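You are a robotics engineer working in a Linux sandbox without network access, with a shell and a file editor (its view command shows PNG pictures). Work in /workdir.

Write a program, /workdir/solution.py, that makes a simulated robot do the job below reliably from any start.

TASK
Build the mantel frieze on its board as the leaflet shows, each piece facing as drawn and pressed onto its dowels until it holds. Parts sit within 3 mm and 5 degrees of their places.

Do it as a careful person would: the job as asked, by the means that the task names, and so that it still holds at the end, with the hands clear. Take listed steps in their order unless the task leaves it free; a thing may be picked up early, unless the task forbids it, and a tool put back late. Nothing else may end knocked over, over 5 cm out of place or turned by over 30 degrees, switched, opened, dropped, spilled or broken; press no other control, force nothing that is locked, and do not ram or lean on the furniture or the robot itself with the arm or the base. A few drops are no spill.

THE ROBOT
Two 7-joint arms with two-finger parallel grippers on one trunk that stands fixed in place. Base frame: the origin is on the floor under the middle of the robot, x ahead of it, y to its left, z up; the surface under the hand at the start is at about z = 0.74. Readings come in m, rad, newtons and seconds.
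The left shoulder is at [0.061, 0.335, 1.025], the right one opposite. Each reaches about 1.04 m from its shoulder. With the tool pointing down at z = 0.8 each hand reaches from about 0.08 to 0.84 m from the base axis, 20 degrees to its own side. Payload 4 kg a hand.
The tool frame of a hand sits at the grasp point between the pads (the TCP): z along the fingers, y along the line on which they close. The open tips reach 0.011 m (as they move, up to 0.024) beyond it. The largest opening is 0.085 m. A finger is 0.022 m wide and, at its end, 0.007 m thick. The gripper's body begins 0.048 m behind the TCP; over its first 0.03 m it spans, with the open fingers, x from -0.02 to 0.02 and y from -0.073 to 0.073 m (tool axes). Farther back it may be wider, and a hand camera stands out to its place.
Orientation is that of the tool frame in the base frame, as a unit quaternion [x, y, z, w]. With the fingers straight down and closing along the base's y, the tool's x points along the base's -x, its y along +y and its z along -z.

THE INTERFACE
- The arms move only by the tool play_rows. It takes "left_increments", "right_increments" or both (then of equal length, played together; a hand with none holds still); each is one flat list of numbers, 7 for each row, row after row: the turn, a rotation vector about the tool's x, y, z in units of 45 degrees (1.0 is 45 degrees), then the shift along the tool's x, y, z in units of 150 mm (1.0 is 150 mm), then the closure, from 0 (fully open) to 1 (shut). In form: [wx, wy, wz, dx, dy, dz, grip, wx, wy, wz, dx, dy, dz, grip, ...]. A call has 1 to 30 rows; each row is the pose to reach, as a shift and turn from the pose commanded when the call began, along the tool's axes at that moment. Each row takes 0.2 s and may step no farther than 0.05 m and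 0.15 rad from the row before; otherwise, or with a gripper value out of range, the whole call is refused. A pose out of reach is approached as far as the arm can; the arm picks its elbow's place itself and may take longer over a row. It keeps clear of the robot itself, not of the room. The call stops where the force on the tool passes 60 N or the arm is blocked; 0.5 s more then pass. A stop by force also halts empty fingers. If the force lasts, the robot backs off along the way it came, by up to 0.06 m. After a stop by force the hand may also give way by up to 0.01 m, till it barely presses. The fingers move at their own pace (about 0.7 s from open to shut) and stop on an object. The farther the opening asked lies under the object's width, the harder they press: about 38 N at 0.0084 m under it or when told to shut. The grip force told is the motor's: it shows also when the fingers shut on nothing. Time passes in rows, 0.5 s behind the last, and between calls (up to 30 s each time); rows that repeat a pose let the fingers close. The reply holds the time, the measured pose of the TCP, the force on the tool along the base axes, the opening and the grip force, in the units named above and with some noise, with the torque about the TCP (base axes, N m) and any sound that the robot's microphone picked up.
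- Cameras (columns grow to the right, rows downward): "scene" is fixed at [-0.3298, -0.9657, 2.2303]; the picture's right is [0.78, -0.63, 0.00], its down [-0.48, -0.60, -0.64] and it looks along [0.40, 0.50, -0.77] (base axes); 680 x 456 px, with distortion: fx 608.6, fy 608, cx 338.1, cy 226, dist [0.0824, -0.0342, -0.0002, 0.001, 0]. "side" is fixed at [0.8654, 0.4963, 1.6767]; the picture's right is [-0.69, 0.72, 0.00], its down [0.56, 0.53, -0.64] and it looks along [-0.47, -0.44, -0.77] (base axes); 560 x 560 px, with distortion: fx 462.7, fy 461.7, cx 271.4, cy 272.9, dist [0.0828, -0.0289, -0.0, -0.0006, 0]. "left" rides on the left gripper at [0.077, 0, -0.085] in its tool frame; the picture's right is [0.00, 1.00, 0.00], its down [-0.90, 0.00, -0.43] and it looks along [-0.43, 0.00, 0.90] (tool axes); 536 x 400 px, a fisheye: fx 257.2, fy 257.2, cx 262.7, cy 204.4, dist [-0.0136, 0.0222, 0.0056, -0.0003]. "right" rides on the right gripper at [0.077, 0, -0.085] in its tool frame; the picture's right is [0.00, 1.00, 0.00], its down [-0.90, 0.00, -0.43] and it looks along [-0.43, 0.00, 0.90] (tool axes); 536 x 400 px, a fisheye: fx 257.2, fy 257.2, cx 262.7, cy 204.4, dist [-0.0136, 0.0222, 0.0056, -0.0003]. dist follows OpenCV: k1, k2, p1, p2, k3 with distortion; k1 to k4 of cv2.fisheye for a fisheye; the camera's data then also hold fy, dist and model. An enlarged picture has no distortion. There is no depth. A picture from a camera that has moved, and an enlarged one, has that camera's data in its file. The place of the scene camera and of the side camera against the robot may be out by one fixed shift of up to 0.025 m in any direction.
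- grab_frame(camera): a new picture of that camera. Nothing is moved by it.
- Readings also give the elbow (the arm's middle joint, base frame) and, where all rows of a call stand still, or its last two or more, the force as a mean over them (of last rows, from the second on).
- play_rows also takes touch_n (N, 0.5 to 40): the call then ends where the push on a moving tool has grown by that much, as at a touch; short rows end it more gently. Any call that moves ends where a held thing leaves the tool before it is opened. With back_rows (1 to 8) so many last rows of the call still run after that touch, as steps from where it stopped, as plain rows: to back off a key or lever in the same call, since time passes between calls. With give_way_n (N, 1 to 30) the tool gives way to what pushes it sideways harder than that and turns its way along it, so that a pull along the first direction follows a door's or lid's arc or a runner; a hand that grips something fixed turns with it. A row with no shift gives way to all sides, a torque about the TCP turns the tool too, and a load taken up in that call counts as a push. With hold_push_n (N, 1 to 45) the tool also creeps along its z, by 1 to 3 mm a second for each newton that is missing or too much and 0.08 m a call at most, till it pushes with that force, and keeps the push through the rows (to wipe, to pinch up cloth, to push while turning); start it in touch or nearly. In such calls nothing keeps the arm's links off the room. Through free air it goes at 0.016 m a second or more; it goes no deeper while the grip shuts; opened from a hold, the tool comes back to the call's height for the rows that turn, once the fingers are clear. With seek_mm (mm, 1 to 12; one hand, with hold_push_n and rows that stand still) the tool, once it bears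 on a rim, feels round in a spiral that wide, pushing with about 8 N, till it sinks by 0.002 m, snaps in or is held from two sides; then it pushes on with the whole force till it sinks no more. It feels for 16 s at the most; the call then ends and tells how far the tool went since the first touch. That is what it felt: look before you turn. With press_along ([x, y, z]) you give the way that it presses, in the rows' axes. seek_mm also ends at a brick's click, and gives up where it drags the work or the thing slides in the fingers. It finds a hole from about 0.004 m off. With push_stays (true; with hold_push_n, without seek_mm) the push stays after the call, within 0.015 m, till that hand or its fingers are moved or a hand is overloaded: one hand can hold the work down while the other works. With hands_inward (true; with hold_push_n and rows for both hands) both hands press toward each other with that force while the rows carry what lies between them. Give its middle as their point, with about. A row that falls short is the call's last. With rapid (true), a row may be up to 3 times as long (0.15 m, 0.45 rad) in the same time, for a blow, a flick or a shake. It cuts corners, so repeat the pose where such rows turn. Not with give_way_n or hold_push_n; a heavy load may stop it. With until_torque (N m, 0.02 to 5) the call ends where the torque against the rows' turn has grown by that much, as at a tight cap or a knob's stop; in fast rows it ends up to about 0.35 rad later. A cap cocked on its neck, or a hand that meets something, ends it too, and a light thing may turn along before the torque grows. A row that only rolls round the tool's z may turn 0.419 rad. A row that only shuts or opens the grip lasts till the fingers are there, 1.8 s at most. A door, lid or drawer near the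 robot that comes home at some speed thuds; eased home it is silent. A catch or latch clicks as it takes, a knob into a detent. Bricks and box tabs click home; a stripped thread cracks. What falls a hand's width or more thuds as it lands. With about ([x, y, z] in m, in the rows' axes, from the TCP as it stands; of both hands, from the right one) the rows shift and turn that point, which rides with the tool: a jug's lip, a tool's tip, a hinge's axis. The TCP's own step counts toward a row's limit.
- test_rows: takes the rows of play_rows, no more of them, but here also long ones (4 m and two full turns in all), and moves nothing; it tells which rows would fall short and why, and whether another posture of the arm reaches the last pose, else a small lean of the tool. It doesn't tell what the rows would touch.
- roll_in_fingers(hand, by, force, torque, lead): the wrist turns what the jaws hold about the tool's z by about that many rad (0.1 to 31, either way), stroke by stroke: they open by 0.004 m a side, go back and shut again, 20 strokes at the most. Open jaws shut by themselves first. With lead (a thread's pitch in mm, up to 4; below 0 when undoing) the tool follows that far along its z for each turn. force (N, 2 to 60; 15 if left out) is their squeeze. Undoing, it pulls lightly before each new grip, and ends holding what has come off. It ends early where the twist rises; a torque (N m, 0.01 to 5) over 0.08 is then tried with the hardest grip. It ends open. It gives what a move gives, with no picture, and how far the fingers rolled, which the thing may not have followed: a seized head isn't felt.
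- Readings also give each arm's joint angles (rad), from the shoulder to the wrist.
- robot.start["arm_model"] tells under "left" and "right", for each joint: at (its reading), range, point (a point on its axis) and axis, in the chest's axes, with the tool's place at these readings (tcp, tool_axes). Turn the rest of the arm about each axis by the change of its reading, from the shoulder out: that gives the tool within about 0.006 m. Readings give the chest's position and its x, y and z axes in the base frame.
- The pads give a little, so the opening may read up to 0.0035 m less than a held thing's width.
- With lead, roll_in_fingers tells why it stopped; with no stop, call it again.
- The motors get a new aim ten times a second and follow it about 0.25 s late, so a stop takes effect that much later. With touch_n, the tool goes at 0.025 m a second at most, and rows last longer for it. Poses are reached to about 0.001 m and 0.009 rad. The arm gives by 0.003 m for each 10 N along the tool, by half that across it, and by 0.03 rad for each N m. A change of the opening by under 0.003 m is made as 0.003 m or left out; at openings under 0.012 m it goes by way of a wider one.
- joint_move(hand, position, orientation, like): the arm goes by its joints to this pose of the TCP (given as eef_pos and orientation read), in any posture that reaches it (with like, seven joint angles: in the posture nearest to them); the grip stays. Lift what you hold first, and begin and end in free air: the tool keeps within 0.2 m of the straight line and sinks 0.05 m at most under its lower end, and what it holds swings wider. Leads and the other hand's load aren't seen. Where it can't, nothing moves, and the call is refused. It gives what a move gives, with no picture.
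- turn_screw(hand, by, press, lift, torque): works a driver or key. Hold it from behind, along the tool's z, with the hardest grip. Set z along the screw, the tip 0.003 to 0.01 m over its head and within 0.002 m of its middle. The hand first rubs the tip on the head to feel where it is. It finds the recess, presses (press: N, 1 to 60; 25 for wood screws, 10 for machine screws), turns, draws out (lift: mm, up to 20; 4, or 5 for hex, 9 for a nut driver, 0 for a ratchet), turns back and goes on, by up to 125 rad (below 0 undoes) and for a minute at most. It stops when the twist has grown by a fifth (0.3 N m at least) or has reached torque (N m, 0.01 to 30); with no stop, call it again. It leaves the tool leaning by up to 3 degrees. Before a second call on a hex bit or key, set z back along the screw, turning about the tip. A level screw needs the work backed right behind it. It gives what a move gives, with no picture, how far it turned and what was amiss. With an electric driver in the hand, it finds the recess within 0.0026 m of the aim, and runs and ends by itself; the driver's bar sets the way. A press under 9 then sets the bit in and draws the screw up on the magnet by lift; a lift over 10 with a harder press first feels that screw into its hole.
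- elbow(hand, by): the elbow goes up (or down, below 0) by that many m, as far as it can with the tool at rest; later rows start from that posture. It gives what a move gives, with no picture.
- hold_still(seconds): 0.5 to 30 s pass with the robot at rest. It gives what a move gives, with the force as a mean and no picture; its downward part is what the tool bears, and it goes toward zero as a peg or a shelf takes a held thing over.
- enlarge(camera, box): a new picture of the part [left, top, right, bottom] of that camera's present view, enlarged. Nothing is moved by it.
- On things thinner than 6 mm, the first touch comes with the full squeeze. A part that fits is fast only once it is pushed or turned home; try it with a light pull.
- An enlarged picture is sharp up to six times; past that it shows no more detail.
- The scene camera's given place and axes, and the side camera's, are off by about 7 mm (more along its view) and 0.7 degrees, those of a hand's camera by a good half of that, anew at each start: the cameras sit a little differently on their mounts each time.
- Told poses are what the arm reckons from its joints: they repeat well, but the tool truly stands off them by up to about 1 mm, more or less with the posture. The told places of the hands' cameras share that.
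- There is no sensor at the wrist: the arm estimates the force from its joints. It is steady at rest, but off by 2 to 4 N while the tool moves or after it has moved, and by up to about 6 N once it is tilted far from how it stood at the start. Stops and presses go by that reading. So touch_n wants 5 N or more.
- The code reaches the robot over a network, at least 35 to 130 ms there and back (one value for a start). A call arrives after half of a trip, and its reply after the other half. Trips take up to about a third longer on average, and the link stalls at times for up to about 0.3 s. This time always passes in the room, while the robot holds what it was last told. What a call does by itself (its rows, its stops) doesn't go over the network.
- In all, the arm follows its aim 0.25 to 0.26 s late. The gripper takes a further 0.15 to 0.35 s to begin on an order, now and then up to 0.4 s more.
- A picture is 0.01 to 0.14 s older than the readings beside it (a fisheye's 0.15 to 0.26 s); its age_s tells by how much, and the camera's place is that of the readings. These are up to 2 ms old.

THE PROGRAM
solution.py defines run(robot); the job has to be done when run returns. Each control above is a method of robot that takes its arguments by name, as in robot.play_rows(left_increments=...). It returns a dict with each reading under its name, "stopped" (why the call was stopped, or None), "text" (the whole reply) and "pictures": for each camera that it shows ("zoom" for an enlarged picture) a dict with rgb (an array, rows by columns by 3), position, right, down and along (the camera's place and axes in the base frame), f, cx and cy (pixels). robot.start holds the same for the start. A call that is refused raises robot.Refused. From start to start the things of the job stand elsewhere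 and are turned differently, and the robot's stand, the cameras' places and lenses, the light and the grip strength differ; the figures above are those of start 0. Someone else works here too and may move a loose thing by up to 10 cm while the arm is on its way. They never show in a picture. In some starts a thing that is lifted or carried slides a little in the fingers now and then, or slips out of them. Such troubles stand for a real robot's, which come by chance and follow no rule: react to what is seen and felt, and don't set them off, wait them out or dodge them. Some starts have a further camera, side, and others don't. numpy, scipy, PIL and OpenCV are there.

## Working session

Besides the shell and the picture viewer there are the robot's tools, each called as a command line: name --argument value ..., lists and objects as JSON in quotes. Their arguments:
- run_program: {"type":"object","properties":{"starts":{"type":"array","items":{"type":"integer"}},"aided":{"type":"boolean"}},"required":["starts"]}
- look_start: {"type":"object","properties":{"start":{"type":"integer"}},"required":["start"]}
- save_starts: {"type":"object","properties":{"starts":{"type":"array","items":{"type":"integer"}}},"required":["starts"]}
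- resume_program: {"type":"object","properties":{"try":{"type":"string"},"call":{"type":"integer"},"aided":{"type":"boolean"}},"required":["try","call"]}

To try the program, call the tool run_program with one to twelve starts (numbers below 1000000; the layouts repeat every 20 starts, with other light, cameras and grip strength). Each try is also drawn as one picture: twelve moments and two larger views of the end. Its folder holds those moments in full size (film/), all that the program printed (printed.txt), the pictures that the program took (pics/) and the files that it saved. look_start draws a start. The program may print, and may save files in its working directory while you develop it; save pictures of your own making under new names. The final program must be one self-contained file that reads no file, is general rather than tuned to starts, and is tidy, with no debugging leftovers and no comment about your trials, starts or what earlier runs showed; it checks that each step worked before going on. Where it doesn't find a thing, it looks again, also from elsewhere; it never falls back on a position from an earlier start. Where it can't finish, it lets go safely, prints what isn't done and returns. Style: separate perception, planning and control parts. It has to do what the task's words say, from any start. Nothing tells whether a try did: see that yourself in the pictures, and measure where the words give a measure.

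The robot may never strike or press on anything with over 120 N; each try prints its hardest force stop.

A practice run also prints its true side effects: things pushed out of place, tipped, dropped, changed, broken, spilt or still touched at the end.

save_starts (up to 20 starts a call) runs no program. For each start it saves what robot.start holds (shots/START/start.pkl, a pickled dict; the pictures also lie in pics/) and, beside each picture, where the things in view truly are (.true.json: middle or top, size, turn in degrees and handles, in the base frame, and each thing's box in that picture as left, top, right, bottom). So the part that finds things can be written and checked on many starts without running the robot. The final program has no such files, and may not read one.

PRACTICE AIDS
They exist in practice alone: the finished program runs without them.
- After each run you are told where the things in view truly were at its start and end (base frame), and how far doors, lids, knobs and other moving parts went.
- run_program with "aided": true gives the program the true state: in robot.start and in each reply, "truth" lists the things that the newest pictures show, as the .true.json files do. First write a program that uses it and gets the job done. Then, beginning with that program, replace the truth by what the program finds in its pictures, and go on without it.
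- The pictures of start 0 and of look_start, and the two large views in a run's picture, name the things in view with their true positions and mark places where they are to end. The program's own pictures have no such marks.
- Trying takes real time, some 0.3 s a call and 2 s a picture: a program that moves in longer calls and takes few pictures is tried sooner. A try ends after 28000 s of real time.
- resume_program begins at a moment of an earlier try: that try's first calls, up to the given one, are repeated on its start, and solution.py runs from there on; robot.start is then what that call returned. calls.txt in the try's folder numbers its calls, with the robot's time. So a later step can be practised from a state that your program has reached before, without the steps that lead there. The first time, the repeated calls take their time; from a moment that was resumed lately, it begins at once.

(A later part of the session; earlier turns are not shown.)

run_program --starts '[108,116,117,118,119,120,121,122,123,124,125,126]'

```text
start 108: the program ran to its end; ended at 1491 s after 762 calls; force stops 0; side effects: none; picture: runs/051_start108/film.png
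truly, at the start (base frame, m): grooved block middle [0.595, 0.401, 0.748], turned -24.0 degrees; grooved block middle [0.429, 0.41, 0.748], turned -48.0 degrees; grooved block middle [0.65, 0.495, 0.748], turned 106.0 degrees; grooved block middle [0.709, 0.393, 0.748], turned -57.0 degrees; round rosette middle [0.484, 0.613, 0.747], turned -94.0 degrees; round rosette middle [0.408, 0.598, 0.747], turned 118.0 degrees; round rosette middle [0.754, 0.612, 0.747], turned 84.0 degrees; dark flat band middle [0.422, 0.104, 0.751], turned -91.0 degrees; toothed strip middle [0.494, -0.249, 0.748], turned -139.0 degrees; toothed strip middle [0.426, -0.301, 0.748], turned 177.0 degrees; toothed strip middle [0.523, -0.339, 0.748], turned 139.0 degrees; toothed strip middle [0.689, -0.213, 0.748], turned -145.0 degrees; rounded moulding middle [0.464, 0.102, 0.753], turned -92.0 degrees; tall block middle [0.614, -0.343, 0.747], turned 3.0 degrees; tall block middle [0.867, -0.101, 0.747], turned 167.0 degrees; tall block middle [0.559, -0.178, 0.747], turned -72.0 degrees
truly, at the end (base frame, m): grooved block middle [0.652, 0.04, 0.767], turned -90.0 degrees; grooved block middle [0.652, -0.08, 0.767], turned -90.0 degrees; grooved block middle [0.652, 0.16, 0.767], turned -90.0 degrees; grooved block middle [0.652, 0.28, 0.767], turned -91.0 degrees; round rosette middle [0.652, 0.1, 0.765], turned -157.0 degrees; round rosette middle [0.652, 0.22, 0.765], turned 87.0 degrees; round rosette middle [0.652, -0.02, 0.765], turned -6.0 degrees; dark flat band middle [0.61, 0.1, 0.769], turned -90.0 degrees; toothed strip middle [0.59, 0.04, 0.766], turned -90.0 degrees; toothed strip middle [0.59, -0.08, 0.766], turned -90.0 degrees; toothed strip middle [0.59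, 0.16, 0.766], turned -90.0 degrees; toothed strip middle [0.591, 0.28, 0.766], turned -90.0 degrees; rounded moulding middle [0.696, 0.1, 0.771], turned -90.0 degrees; tall block middle [0.711, -0.08, 0.775], turned -90.0 degrees; tall block middle [0.711, 0.04, 0.775], turned -90.0 degrees; tall block middle [0.711, 0.16, 0.775], turned 90.0 degrees
1105s END 18 hold; ['4324041', 'OK'] slides [501, 602] stuck [576]

start 116: the program ran to its end; ended at 1415 s after 773 calls; force stops 0; side effects: none; picture: runs/051_start116/film.png
truly, at the start (base frame, m): grooved block middle [0.535, 0.411, 0.748], turned -34.0 degrees; grooved block middle [0.811, 0.474, 0.748], turned 82.0 degrees; grooved block middle [0.574, 0.606, 0.748], turned 56.0 degrees; grooved block middle [0.701, 0.501, 0.748], turned 19.0 degrees; round rosette middle [0.364, 0.488, 0.747], turned 141.0 degrees; round rosette middle [0.53, 0.501, 0.747], turned -112.0 degrees; round rosette middle [0.463, 0.624, 0.747], turned -37.0 degrees; dark flat band middle [0.377, 0.108, 0.751], turned -92.0 degrees; toothed strip middle [0.47, -0.207, 0.748], turned 101.0 degrees; toothed strip middle [0.38, -0.193, 0.748], turned -148.0 degrees; toothed strip middle [0.566, -0.199, 0.748], turned 167.0 degrees; toothed strip middle [0.507, -0.281, 0.748], turned -50.0 degrees; rounded moulding middle [0.416, 0.1, 0.753], turned -90.0 degrees; tall block middle [0.388, -0.336, 0.747], turned -175.0 degrees; tall block middle [0.607, -0.345, 0.747], turned 158.0 degrees; tall block middle [0.746, -0.163, 0.747], turned 58.0 degrees
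truly, at the end (base frame, m): grooved block middle [0.602, 0.041, 0.767], turned -90.0 degrees; grooved block middle [0.602, 0.281, 0.767], turned -90.0 degrees; grooved block middle [0.602, -0.079, 0.767], turned -90.0 degrees; grooved block middle [0.602, 0.161, 0.767], turned -90.0 degrees; round rosette middle [0.602, 0.101, 0.765], turned 105.0 degrees; round rosette middle [0.602, 0.221, 0.765], turned -142.0 degrees; round rosette middle [0.602, -0.019, 0.765], turned -106.0 degrees; dark flat band middle [0.559, 0.101, 0.769], turned -90.0 degrees; toothed strip middle [0.54, 0.161, 0.766], turned -90.0 degrees; toothed strip middle [0.54, 0.281, 0.766], turned -90.0 degrees; toothed strip middle [0.54, 0.041, 0.766], turned -90.0 degrees; toothed strip middle [0.54, -0.079, 0.766], turned -90.0 degrees; rounded moulding middle [0.646, 0.101, 0.771], turned -90.0 degrees; tall block middle [0.661, 0.161, 0.775], turned -90.0 degrees; tall block middle [0.661, 0.281, 0.775], turned -90.0 degrees; tall block middle [0.661, 0.041, 0.775], turned -90.0 degrees
1105s END 18 hold; ['4324041', (167, 'redo -1'), (344, 'redo -0'), 'OK'] slides [] stuck [164, 341, 348, 408]

start 117: the program ran to its end; ended at 1446 s after 783 calls; force stops 0; side effects: none; picture: runs/051_start117/film.png
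truly, at the start (base frame, m): grooved block middle [0.481, 0.3, 0.748], turned -166.0 degrees; grooved block middle [0.59, 0.264, 0.748], turned 46.0 degrees; grooved block middle [0.688, 0.339, 0.748], turned -99.0 degrees; grooved block middle [0.605, 0.428, 0.748], turned -172.0 degrees; round rosette middle [0.771, 0.281, 0.747], turned -77.0 degrees; round rosette middle [0.524, 0.383, 0.747], turned -23.0 degrees; round rosette middle [0.441, 0.429, 0.747], turned -177.0 degrees; dark flat band middle [0.416, -0.123, 0.751], turned -95.0 degrees; toothed strip middle [0.817, -0.331, 0.748], turned 20.0 degrees; toothed strip middle [0.604, -0.326, 0.748], turned -10.0 degrees; toothed strip middle [0.73, -0.507, 0.748], turned 48.0 degrees; toothed strip middle [0.65, -0.454, 0.748], turned -57.0 degrees; rounded moulding middle [0.467, 0.014, 0.753], turned -90.0 degrees; tall block middle [0.444, -0.428, 0.747], turned -105.0 degrees; tall block middle [0.53, -0.315, 0.747], turned 60.0 degrees; tall block middle [0.728, -0.288, 0.757], turned -1.0 degrees
truly, at the end (base frame, m): grooved block middle [0.652, 0.13, 0.767], turned -90.0 degrees; grooved block middle [0.652, 0.01, 0.767], turned -90.0 degrees; grooved block middle [0.652, -0.23, 0.767], turned -90.0 degrees; grooved block middle [0.652, -0.11, 0.767], turned -90.0 degrees; round rosette middle [0.652, -0.05, 0.765], turned -104.0 degrees; round rosette middle [0.652, 0.07, 0.765], turned -57.0 degrees; round rosette middle [0.652, -0.17, 0.765], turned -136.0 degrees; dark flat band middle [0.609, -0.05, 0.769], turned -90.0 degrees; toothed strip middle [0.59, 0.13, 0.766], turned -90.0 degrees; toothed strip middle [0.59, -0.23, 0.766], turned -91.0 degrees; toothed strip middle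 [0.59, 0.01, 0.766], turned -90.0 degrees; toothed strip middle [0.59, -0.11, 0.766], turned -90.0 degrees; rounded moulding middle [0.696, -0.05, 0.771], turned -90.0 degrees; tall block middle [0.711, -0.11, 0.775], turned 90.0 degrees; tall block middle [0.711, -0.23, 0.775], turned -90.0 degrees; tall block middle [0.711, 0.13, 0.775], turned 90.0 degrees
1148s END 18 hold; ['4324041', (153, 'grooved block slipped out'), (381, 'redo -1'), (433, 'toothed strip slipped out'), (480, 'redo -1'), (559, 'tall block slipped out'), (719, 'redo -1'), 'OK'] slides [304] stuck [315, 349, 378, 477, 483, 531, 582, 622, 716]

start 118: the program ran to its end; ended at 1463 s after 767 calls; force stops 0; side effects: none; picture: runs/051_start118/film.png
truly, at the start (base frame, m): grooved block middle [0.637, 0.295, 0.748], turned 64.0 degrees; grooved block middle [0.429, 0.251, 0.748], turned 165.0 degrees; grooved block middle [0.655, 0.466, 0.748], turned -84.0 degrees; grooved block middle [0.434, 0.436, 0.748], turned 121.0 degrees; round rosette middle [0.751, 0.243, 0.747], turned -145.0 degrees; round rosette middle [0.393, 0.349, 0.747], turned -119.0 degrees; round rosette middle [0.578, 0.386, 0.747], turned 16.0 degrees; dark flat band middle [0.379, -0.034, 0.751], turned -90.0 degrees; toothed strip middle [0.457, -0.38, 0.748], turned 8.0 degrees; toothed strip middle [0.772, -0.338, 0.748], turned -1.0 degrees; toothed strip middle [0.537, -0.355, 0.748], turned 1.0 degrees; toothed strip middle [0.681, -0.322, 0.748], turned 82.0 degrees; rounded moulding middle [0.416, -0.05, 0.753], turned -90.0 degrees; tall block middle [0.377, -0.308, 0.747], turned 82.0 degrees; tall block middle [0.56, -0.464, 0.747], turned -28.0 degrees; tall block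 middle [0.466, -0.542, 0.747], turned -64.0 degrees
truly, at the end (base frame, m): grooved block middle [0.602, -0.11, 0.767], turned -90.0 degrees; grooved block middle [0.601, 0.13, 0.767], turned -90.0 degrees; grooved block middle [0.602, -0.23, 0.767], turned -90.0 degrees; grooved block middle [0.602, 0.01, 0.767], turned -90.0 degrees; round rosette middle [0.602, -0.17, 0.765], turned -171.0 degrees; round rosette middle [0.601, 0.07, 0.765], turned -116.0 degrees; round rosette middle [0.602, -0.05, 0.765], turned -14.0 degrees; dark flat band middle [0.559, -0.05, 0.769], turned -90.0 degrees; toothed strip middle [0.54, -0.23, 0.766], turned -90.0 degrees; toothed strip middle [0.54, 0.01, 0.766], turned -90.0 degrees; toothed strip middle [0.54, -0.11, 0.766], turned -90.0 degrees; toothed strip middle [0.54, 0.13, 0.766], turned -90.0 degrees; rounded moulding middle [0.645, -0.05, 0.771], turned -90.0 degrees; tall block middle [0.661, -0.11, 0.775], turned -90.0 degrees; tall block middle [0.661, 0.01, 0.775], turned -90.0 degrees; tall block middle [0.661, 0.13, 0.775], turned -90.0 degrees
1089s END 18 hold; ['4314141', (121, 'grooved block slipped out'), (137, 'grooved block slipped out'), 'OK'] slides [185] stuck [413, 442, 692]

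start 119: the program ran to its end; ended at 1535 s after 793 calls; force stops 0; side effects: none; picture: runs/051_start119/film.png
truly, at the start (base frame, m): grooved block middle [0.331, 0.515, 0.748], turned -38.0 degrees; grooved block middle [0.416, 0.393, 0.748], turned 171.0 degrees; grooved block middle [0.624, 0.59, 0.748], turned 12.0 degrees; grooved block middle [0.584, 0.423, 0.748], turned 90.0 degrees; round rosette middle [0.306, 0.389, 0.747], turned 109.0 degrees; round rosette middle [0.462, 0.604, 0.747], turned 1.0 degrees; round rosette middle [0.732, 0.389, 0.747], turned 85.0 degrees; dark flat band middle [0.304, 0.11, 0.751], turned -90.0 degrees; toothed strip middle [0.505, -0.407, 0.748], turned 42.0 degrees; toothed strip middle [0.38, -0.211, 0.748], turned -70.0 degrees; toothed strip middle [0.615, -0.323, 0.748], turned -157.0 degrees; toothed strip middle [0.419, -0.345, 0.748], turned 47.0 degrees; rounded moulding middle [0.366, 0.1, 0.753], turned -90.0 degrees; tall block middle [0.31, -0.18, 0.747], turned -101.0 degrees; tall block middle [0.494, -0.21, 0.747], turned 179.0 degrees; tall block middle [0.692, -0.409, 0.747], turned 88.0 degrees
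truly, at the end (base frame, m): grooved block middle [0.552, -0.081, 0.767], turned -90.0 degrees; grooved block middle [0.552, 0.279, 0.767], turned -90.0 degrees; grooved block middle [0.552, 0.159, 0.767], turned -90.0 degrees; grooved block middle [0.552, 0.039, 0.767], turned -90.0 degrees; round rosette middle [0.552, 0.099, 0.765], turned 46.0 degrees; round rosette middle [0.552, -0.021, 0.765], turned -56.0 degrees; round rosette middle [0.552, 0.219, 0.765], turned 52.0 degrees; dark flat band middle [0.509, 0.099, 0.769], turned -90.0 degrees; toothed strip middle [0.49, 0.159, 0.766], turned -90.0 degrees; toothed strip middle [0.49, -0.081, 0.766], turned -90.0 degrees; toothed strip middle [0.49, 0.279, 0.766], turned -90.0 degrees; toothed strip middle [0.49, 0.039, 0.766], turned -90.0 degrees; rounded moulding middle [0.596, 0.099, 0.771], turned -90.0 degrees; tall block middle [0.611, 0.279, 0.775], turned -90.0 degrees; tall block middle [0.611, 0.039, 0.775], turned -90.0 degrees; tall block middle [0.611, 0.159, 0.775], turned -90.0 degrees
1139s END 18 hold; ['4314141', (104, 'redo -1'), (358, 'toothed strip is not where it was'), 'OK'] slides [] stuck [101, 442, 586, 728]

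start 120: the program ran to its end; ended at 1327 s after 713 calls; force stops 0; side effects: none; picture: runs/051_start120/film.png
truly, at the start (base frame, m): grooved block middle [0.431, 0.452, 0.748], turned 136.0 degrees; grooved block middle [0.504, 0.3, 0.748], turned -140.0 degrees; grooved block middle [0.604, 0.337, 0.748], turned 129.0 degrees; grooved block middle [0.641, 0.247, 0.748], turned 71.0 degrees; round rosette middle [0.4, 0.275, 0.747], turned -64.0 degrees; round rosette middle [0.327, 0.229, 0.747], turned 8.0 degrees; round rosette middle [0.354, 0.353, 0.747], turned -95.0 degrees; dark flat band middle [0.314, -0.102, 0.751], turned -86.0 degrees; toothed strip middle [0.403, -0.549, 0.748], turned -167.0 degrees; toothed strip middle [0.606, -0.428, 0.748], turned 157.0 degrees; toothed strip middle [0.514, -0.381, 0.748], turned 69.0 degrees; toothed strip middle [0.509, -0.468, 0.748], turned 102.0 degrees; rounded moulding middle [0.364, -0.044, 0.753], turned -89.0 degrees; tall block middle [0.71, -0.38, 0.747], turned 68.0 degrees; tall block middle [0.415, -0.344, 0.747], turned 162.0 degrees; tall block middle [0.403, -0.448, 0.747], turned -140.0 degrees
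truly, at the end (base frame, m): grooved block middle [0.552, -0.23, 0.767], turned -90.0 degrees; grooved block middle [0.552, 0.01, 0.767], turned -90.0 degrees; grooved block middle [0.552, 0.13, 0.767], turned -90.0 degrees; grooved block middle [0.552, -0.11, 0.767], turned -90.0 degrees; round rosette middle [0.552, 0.07, 0.765], turned -59.0 degrees; round rosette middle [0.552, -0.17, 0.765], turned -22.0 degrees; round rosette middle [0.552, -0.05, 0.765], turned -127.0 degrees; dark flat band middle [0.509, -0.05, 0.769], turned -90.0 degrees; toothed strip middle [0.49, -0.23, 0.766], turned -90.0 degrees; toothed strip middle [0.49, -0.11, 0.766], turned -90.0 degrees; toothed strip middle [0.49, 0.13, 0.766], turned -90.0 degrees; toothed strip middle [0.49, 0.01, 0.766], turned -90.0 degrees; rounded moulding middle [0.596, -0.05, 0.771], turned -90.0 degrees; tall block middle [0.611, -0.23, 0.775], turned 90.0 degrees; tall block middle [0.611, 0.01, 0.775], turned -90.0 degrees; tall block middle [0.611, 0.13, 0.775], turned 90.0 degrees
1014s END 18 hold; ['4314141', 'OK'] slides [] stuck [291, 385, 687]

start 121: the program ran to its end; ended at 1311 s after 703 calls; force stops 0; side effects: none; picture: runs/051_start121/film.png
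truly, at the start (base frame, m): grooved block middle [0.501, 0.645, 0.748], turned -91.0 degrees; grooved block middle [0.55, 0.392, 0.748], turned -90.0 degrees; grooved block middle [0.738, 0.544, 0.748], turned 102.0 degrees; grooved block middle [0.745, 0.384, 0.748], turned -132.0 degrees; round rosette middle [0.409, 0.365, 0.747], turned 1.0 degrees; round rosette middle [0.654, 0.441, 0.747], turned -125.0 degrees; round rosette middle [0.6, 0.576, 0.747], turned 9.0 degrees; dark flat band middle [0.36, 0.075, 0.751], turned -89.0 degrees; toothed strip middle [0.581, -0.319, 0.748], turned 64.0 degrees; toothed strip middle [0.7, -0.191, 0.748], turned -123.0 degrees; toothed strip middle [0.427, -0.397, 0.748], turned -28.0 degrees; toothed strip middle [0.631, -0.171, 0.748], turned 6.0 degrees; rounded moulding middle [0.408, 0.08, 0.753], turned -91.0 degrees; tall block middle [0.574, -0.157, 0.747], turned -105.0 degrees; tall block middle [0.511, -0.21, 0.747], turned 176.0 degrees; tall block middle [0.503, -0.365, 0.747], turned 48.0 degrees
truly, at the end (base frame, m): grooved block middle [0.602, -0.08, 0.767], turned -90.0 degrees; grooved block middle [0.601, 0.28, 0.767], turned -90.0 degrees; grooved block middle [0.602, 0.04, 0.767], turned -90.0 degrees; grooved block middle [0.602, 0.16, 0.767], turned -90.0 degrees; round rosette middle [0.602, -0.02, 0.765], turned 6.0 degrees; round rosette middle [0.602, 0.1, 0.765], turned -158.0 degrees; round rosette middle [0.601, 0.22, 0.765], turned -24.0 degrees; dark flat band middle [0.559, 0.1, 0.769], turned -90.0 degrees; toothed strip middle [0.54, 0.16, 0.766], turned -90.0 degrees; toothed strip middle [0.54, 0.04, 0.766], turned -90.0 degrees; toothed strip middle [0.54, 0.28, 0.766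], turned -90.0 degrees; toothed strip middle [0.54, -0.08, 0.766], turned -90.0 degrees; rounded moulding middle [0.645, 0.1, 0.771], turned -90.0 degrees; tall block middle [0.661, -0.08, 0.775], turned -90.0 degrees; tall block middle [0.661, 0.28, 0.775], turned -90.0 degrees; tall block middle [0.661, 0.04, 0.775], turned -90.0 degrees
1030s END 18 hold; ['4324041', (314, 'toothed strip is not where it was'), 'OK'] slides [] stuck [185, 307, 396, 605]

start 122: the program ran to its end; ended at 1474 s after 767 calls; force stops 0; side effects: none; picture: runs/051_start122/film.png
truly, at the start (base frame, m): grooved block middle [0.692, 0.363, 0.748], turned -139.0 degrees; grooved block middle [0.546, 0.347, 0.748], turned -10.0 degrees; grooved block middle [0.453, 0.288, 0.748], turned -7.0 degrees; grooved block middle [0.642, 0.472, 0.748], turned 165.0 degrees; round rosette middle [0.373, 0.219, 0.747], turned 49.0 degrees; round rosette middle [0.391, 0.413, 0.747], turned 83.0 degrees; round rosette middle [0.634, 0.225, 0.747], turned 132.0 degrees; dark flat band middle [0.323, -0.085, 0.751], turned -91.0 degrees; toothed strip middle [0.625, -0.543, 0.748], turned -124.0 degrees; toothed strip middle [0.356, -0.415, 0.748], turned 88.0 degrees; toothed strip middle [0.314, -0.432, 0.748], turned 88.0 degrees; toothed strip middle [0.741, -0.343, 0.748], turned 142.0 degrees; rounded moulding middle [0.366, -0.05, 0.753], turned -90.0 degrees; tall block middle [0.497, -0.477, 0.747], turned 38.0 degrees; tall block middle [0.424, -0.366, 0.747], turned 152.0 degrees; tall block middle [0.394, -0.493, 0.747], turned 76.0 degrees
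truly, at the end (base frame, m): grooved block middle [0.552, 0.13, 0.767], turned -91.0 degrees; grooved block middle [0.552, 0.01, 0.767], turned -90.0 degrees; grooved block middle [0.552, -0.11, 0.767], turned -90.0 degrees; grooved block middle [0.552, -0.23, 0.767], turned -90.0 degrees; round rosette middle [0.552, 0.07, 0.765], turned 22.0 degrees; round rosette middle [0.552, -0.17, 0.765], turned 118.0 degrees; round rosette middle [0.552, -0.05, 0.765], turned 105.0 degrees; dark flat band middle [0.509, -0.05, 0.769], turned -90.0 degrees; toothed strip middle [0.49, -0.23, 0.766], turned -90.0 degrees; toothed strip middle [0.49, 0.01, 0.766], turned -90.0 degrees; toothed strip middle [0.49, 0.13, 0.766], turned -90.0 degrees; toothed strip middle [0.49, -0.11, 0.766], turned -90.0 degrees; rounded moulding middle [0.596, -0.05, 0.771], turned -90.0 degrees; tall block middle [0.611, -0.23, 0.775], turned 90.0 degrees; tall block middle [0.611, 0.01, 0.775], turned -90.0 degrees; tall block middle [0.611, -0.11, 0.775], turned -90.0 degrees
1132s END 18 hold; ['4314141', (120, 'grooved block slipped out'), (513, 'redo -0'), 'OK'] slides [560, 592] stuck [204, 402, 508]

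start 123: the program ran to its end; ended at 1419 s after 756 calls; force stops 0; side effects: none; picture: runs/051_start123/film.png
truly, at the start (base frame, m): grooved block middle [0.594, 0.531, 0.748], turned 18.0 degrees; grooved block middle [0.371, 0.387, 0.748], turned 169.0 degrees; grooved block middle [0.487, 0.384, 0.748], turned -69.0 degrees; grooved block middle [0.704, 0.41, 0.748], turned -107.0 degrees; round rosette middle [0.291, 0.392, 0.747], turned -36.0 degrees; round rosette middle [0.438, 0.586, 0.747], turned 177.0 degrees; round rosette middle [0.358, 0.517, 0.747], turned 130.0 degrees; dark flat band middle [0.26, 0.061, 0.751], turned -90.0 degrees; toothed strip middle [0.632, -0.219, 0.748], turned -41.0 degrees; toothed strip middle [0.244, -0.187, 0.748], turned 179.0 degrees; toothed strip middle [0.264, -0.293, 0.748], turned -177.0 degrees; toothed strip middle [0.557, -0.407, 0.748], turned 96.0 degrees; rounded moulding middle [0.302, 0.026, 0.753], turned -90.0 degrees; tall block middle [0.442, -0.279, 0.747], turned -125.0 degrees; tall block middle [0.351, -0.276, 0.747], turned 174.0 degrees; tall block middle [0.348, -0.361, 0.747], turned 138.0 degrees
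truly, at the end (base frame, m): grooved block middle [0.502, -0.13, 0.767], turned -90.0 degrees; grooved block middle [0.502, 0.11, 0.767], turned -90.0 degrees; grooved block middle [0.502, 0.23, 0.767], turned -90.0 degrees; grooved block middle [0.502, -0.01, 0.767], turned -90.0 degrees; round rosette middle [0.502, -0.07, 0.765], turned -45.0 degrees; round rosette middle [0.502, 0.05, 0.765], turned 75.0 degrees; round rosette middle [0.502, 0.17, 0.765], turned 104.0 degrees; dark flat band middle [0.459, 0.05, 0.769], turned -90.0 degrees; toothed strip middle [0.44, -0.13, 0.766], turned -90.0 degrees; toothed strip middle [0.44, 0.23, 0.766], turned -90.0 degrees; toothed strip middle [0.44, 0.11, 0.766], turned -90.0 degrees; toothed strip middle [0.44, -0.01, 0.766], turned -90.0 degrees; rounded moulding middle [0.546, 0.05, 0.771], turned -90.0 degrees; tall block middle [0.561, -0.13, 0.775], turned -90.0 degrees; tall block middle [0.561, 0.23, 0.775], turned -90.0 degrees; tall block middle [0.561, 0.11, 0.775], turned -90.0 degrees
1069s END 18 hold; ['4314141', (115, 'fingers did not close on grooved block as they should'), (200, 'redo -0'), (200, 'rosette has slid too far in fingers'), (347, 'toothed strip is not where it was'), (651, 'redo -0'), 'OK'] slides [198] stuck [378, 411, 460, 648, 701]

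start 124: the program ran to its end; ended at 1391 s after 746 calls; force stops 0; side effects: none; picture: runs/051_start124/film.png
truly, at the start (base frame, m): grooved block middle [0.343, 0.519, 0.748], turned 97.0 degrees; grooved block middle [0.445, 0.338, 0.748], turned -151.0 degrees; grooved block middle [0.463, 0.498, 0.748], turned 151.0 degrees; grooved block middle [0.689, 0.288, 0.748], turned -66.0 degrees; round rosette middle [0.332, 0.282, 0.747], turned 106.0 degrees; round rosette middle [0.559, 0.33, 0.747], turned 1.0 degrees; round rosette middle [0.634, 0.453, 0.747], turned -140.0 degrees; dark flat band middle [0.306, 0.012, 0.751], turned -87.0 degrees; toothed strip middle [0.386, -0.387, 0.748], turned 137.0 degrees; toothed strip middle [0.566, -0.321, 0.748], turned 69.0 degrees; toothed strip middle [0.366, -0.501, 0.748], turned -167.0 degrees; toothed strip middle [0.667, -0.296, 0.748], turned -27.0 degrees; rounded moulding middle [0.363, -0.001, 0.753], turned -90.0 degrees; tall block middle [0.481, -0.356, 0.747], turned -144.0 degrees; tall block middle [0.356, -0.306, 0.747], turned 105.0 degrees; tall block middle [0.573, -0.447, 0.747], turned 60.0 degrees
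truly, at the end (base frame, m): grooved block middle [0.552, -0.06, 0.767], turned -90.0 degrees; grooved block middle [0.552, 0.18, 0.767], turned -90.0 degrees; grooved block middle [0.552, 0.06, 0.767], turned -90.0 degrees; grooved block middle [0.552, -0.18, 0.767], turned -90.0 degrees; round rosette middle [0.552, -0.12, 0.765], turned 76.0 degrees; round rosette middle [0.552, 0.0, 0.765], turned -27.0 degrees; round rosette middle [0.552, 0.12, 0.765], turned -165.0 degrees; dark flat band middle [0.509, 0.0, 0.769], turned -90.0 degrees; toothed strip middle [0.49, 0.18, 0.766], turned -90.0 degrees; toothed strip middle [0.49, -0.06, 0.766], turned -90.0 degrees; toothed strip middle [0.49, 0.06, 0.766], turned -90.0 degrees; toothed strip middle [0.49, -0.18, 0.766], turned -90.0 degrees; rounded moulding middle [0.596, 0.0, 0.771], turned -90.0 degrees; tall block middle [0.611, -0.18, 0.775], turned -90.0 degrees; tall block middle [0.611, 0.18, 0.775], turned -90.0 degrees; tall block middle [0.611, -0.06, 0.775], turned -90.0 degrees
1061s END 18 hold; ['4314141', (163, 'redo -0'), (475, 'redo -0'), 'OK'] slides [] stuck [160, 333, 423, 470, 536, 585]

start 125: the program ran to its end; ended at 1505 s after 790 calls; force stops 0; side effects: none; picture: runs/051_start125/film.png
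truly, at the start (base frame, m): grooved block middle [0.747, 0.282, 0.748], turned -104.0 degrees; grooved block middle [0.397, 0.438, 0.748], turned 137.0 degrees; grooved block middle [0.44, 0.294, 0.748], turned -109.0 degrees; grooved block middle [0.547, 0.474, 0.748], turned 141.0 degrees; round rosette middle [0.283, 0.28, 0.747], turned -55.0 degrees; round rosette middle [0.3, 0.365, 0.747], turned 135.0 degrees; round rosette middle [0.707, 0.4, 0.747], turned 140.0 degrees; dark flat band middle [0.332, -0.018, 0.751], turned -90.0 degrees; toothed strip middle [0.375, -0.262, 0.748], turned 103.0 degrees; toothed strip middle [0.509, -0.332, 0.748], turned -89.0 degrees; toothed strip middle [0.562, -0.365, 0.748], turned 167.0 degrees; toothed strip middle [0.414, -0.497, 0.748], turned -168.0 degrees; rounded moulding middle [0.366, 0.0, 0.753], turned -90.0 degrees; tall block middle [0.488, -0.474, 0.747], turned -69.0 degrees; tall block middle [0.334, -0.336, 0.747], turned 133.0 degrees; tall block middle [0.718, -0.4, 0.747], turned 177.0 degrees
truly, at the end (base frame, m): grooved block middle [0.552, -0.18, 0.767], turned -90.0 degrees; grooved block middle [0.552, 0.06, 0.767], turned -90.0 degrees; grooved block middle [0.552, 0.18, 0.767], turned -90.0 degrees; grooved block middle [0.552, -0.06, 0.767], turned -90.0 degrees; round rosette middle [0.552, -0.12, 0.765], turned -83.0 degrees; round rosette middle [0.552, 0.0, 0.765], turned 106.0 degrees; round rosette middle [0.552, 0.12, 0.765], turned 105.0 degrees; dark flat band middle [0.509, 0.0, 0.769], turned -90.0 degrees; toothed strip middle [0.49, 0.18, 0.766], turned -90.0 degrees; toothed strip middle [0.49, -0.18, 0.766], turned -90.0 degrees; toothed strip middle [0.49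, 0.06, 0.766], turned -90.0 degrees; toothed strip middle [0.49, -0.06, 0.766], turned -90.0 degrees; rounded moulding middle [0.596, 0.0, 0.771], turned -90.0 degrees; tall block middle [0.611, -0.18, 0.775], turned 90.0 degrees; tall block middle [0.611, -0.06, 0.775], turned -90.0 degrees; tall block middle [0.611, 0.06, 0.775], turned -90.0 degrees
1111s END 18 hold; ['4314141', (165, 'redo -1'), (173, 'redo -1'), (510, 'tall block is not where it was'), (559, 'redo -1'), 'OK'] slides [206, 238] stuck [162, 170, 237, 342, 556, 719]

start 126: the program ran to its end; ended at 1704 s after 835 calls; force stops 0; side effects: none; picture: runs/051_start126/film.png
truly, at the start (base frame, m): grooved block middle [0.528, 0.33, 0.748], turned -139.0 degrees; grooved block middle [0.648, 0.505, 0.748], turned 135.0 degrees; grooved block middle [0.809, 0.377, 0.748], turned -166.0 degrees; grooved block middle [0.705, 0.317, 0.748], turned 173.0 degrees; round rosette middle [0.619, 0.293, 0.747], turned -11.0 degrees; round rosette middle [0.811, 0.468, 0.747], turned 114.0 degrees; round rosette middle [0.547, 0.467, 0.747], turned -111.0 degrees; dark flat band middle [0.454, 0.006, 0.751], turned -93.0 degrees; toothed strip middle [0.507, -0.426, 0.748], turned -173.0 degrees; toothed strip middle [0.876, -0.381, 0.748], turned -19.0 degrees; toothed strip middle [0.699, -0.305, 0.748], turned 57.0 degrees; toothed strip middle [0.478, -0.381, 0.748], turned -169.0 degrees; rounded moulding middle [0.503, 0.021, 0.753], turned -91.0 degrees; tall block middle [0.619, -0.394, 0.747], turned 152.0 degrees; tall block middle [0.832, -0.287, 0.747], turned -102.0 degrees; tall block middle [0.495, -0.313, 0.747], turned -9.0 degrees
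truly, at the end (base frame, m): grooved block middle [0.701, 0.18, 0.767], turned -90.0 degrees; grooved block middle [0.702, -0.18, 0.767], turned -90.0 degrees; grooved block middle [0.702, -0.06, 0.767], turned -90.0 degrees; grooved block middle [0.702, 0.06, 0.767], turned -90.0 degrees; round rosette middle [0.702, 0.12, 0.765], turned -15.0 degrees; round rosette middle [0.702, -0.12, 0.765], turned 57.0 degrees; round rosette middle [0.702, 0.0, 0.765], turned -135.0 degrees; dark flat band middle [0.659, 0.0, 0.769], turned -90.0 degrees; toothed strip middle [0.64, -0.18, 0.766], turned -90.0 degrees; toothed strip middle [0.64, 0.18, 0.766], turned -90.0 degrees; toothed strip middle [0.64, 0.06, 0.766], turned -90.0 degrees; toothed strip middle [0.64, -0.06, 0.766], turned -90.0 degrees; rounded moulding middle [0.745, 0.0, 0.771], turned -90.0 degrees; tall block middle [0.761, -0.06, 0.775], turned -90.0 degrees; tall block middle [0.761, 0.18, 0.775], turned 90.0 degrees; tall block middle [0.761, -0.18, 0.775], turned 90.0 degrees
1284s END 18 hold; ['4324041', (228, 'redo 0'), (434, 'toothed strip slipped out'), (632, 'redo 0'), (652, 'tall block is not where it was'), (683, 'tall block slipped out'), (717, 'tall block slipped out'), 'OK'] slides [514, 560, 756, 794] stuck [225, 231, 422, 483, 629, 762]
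```

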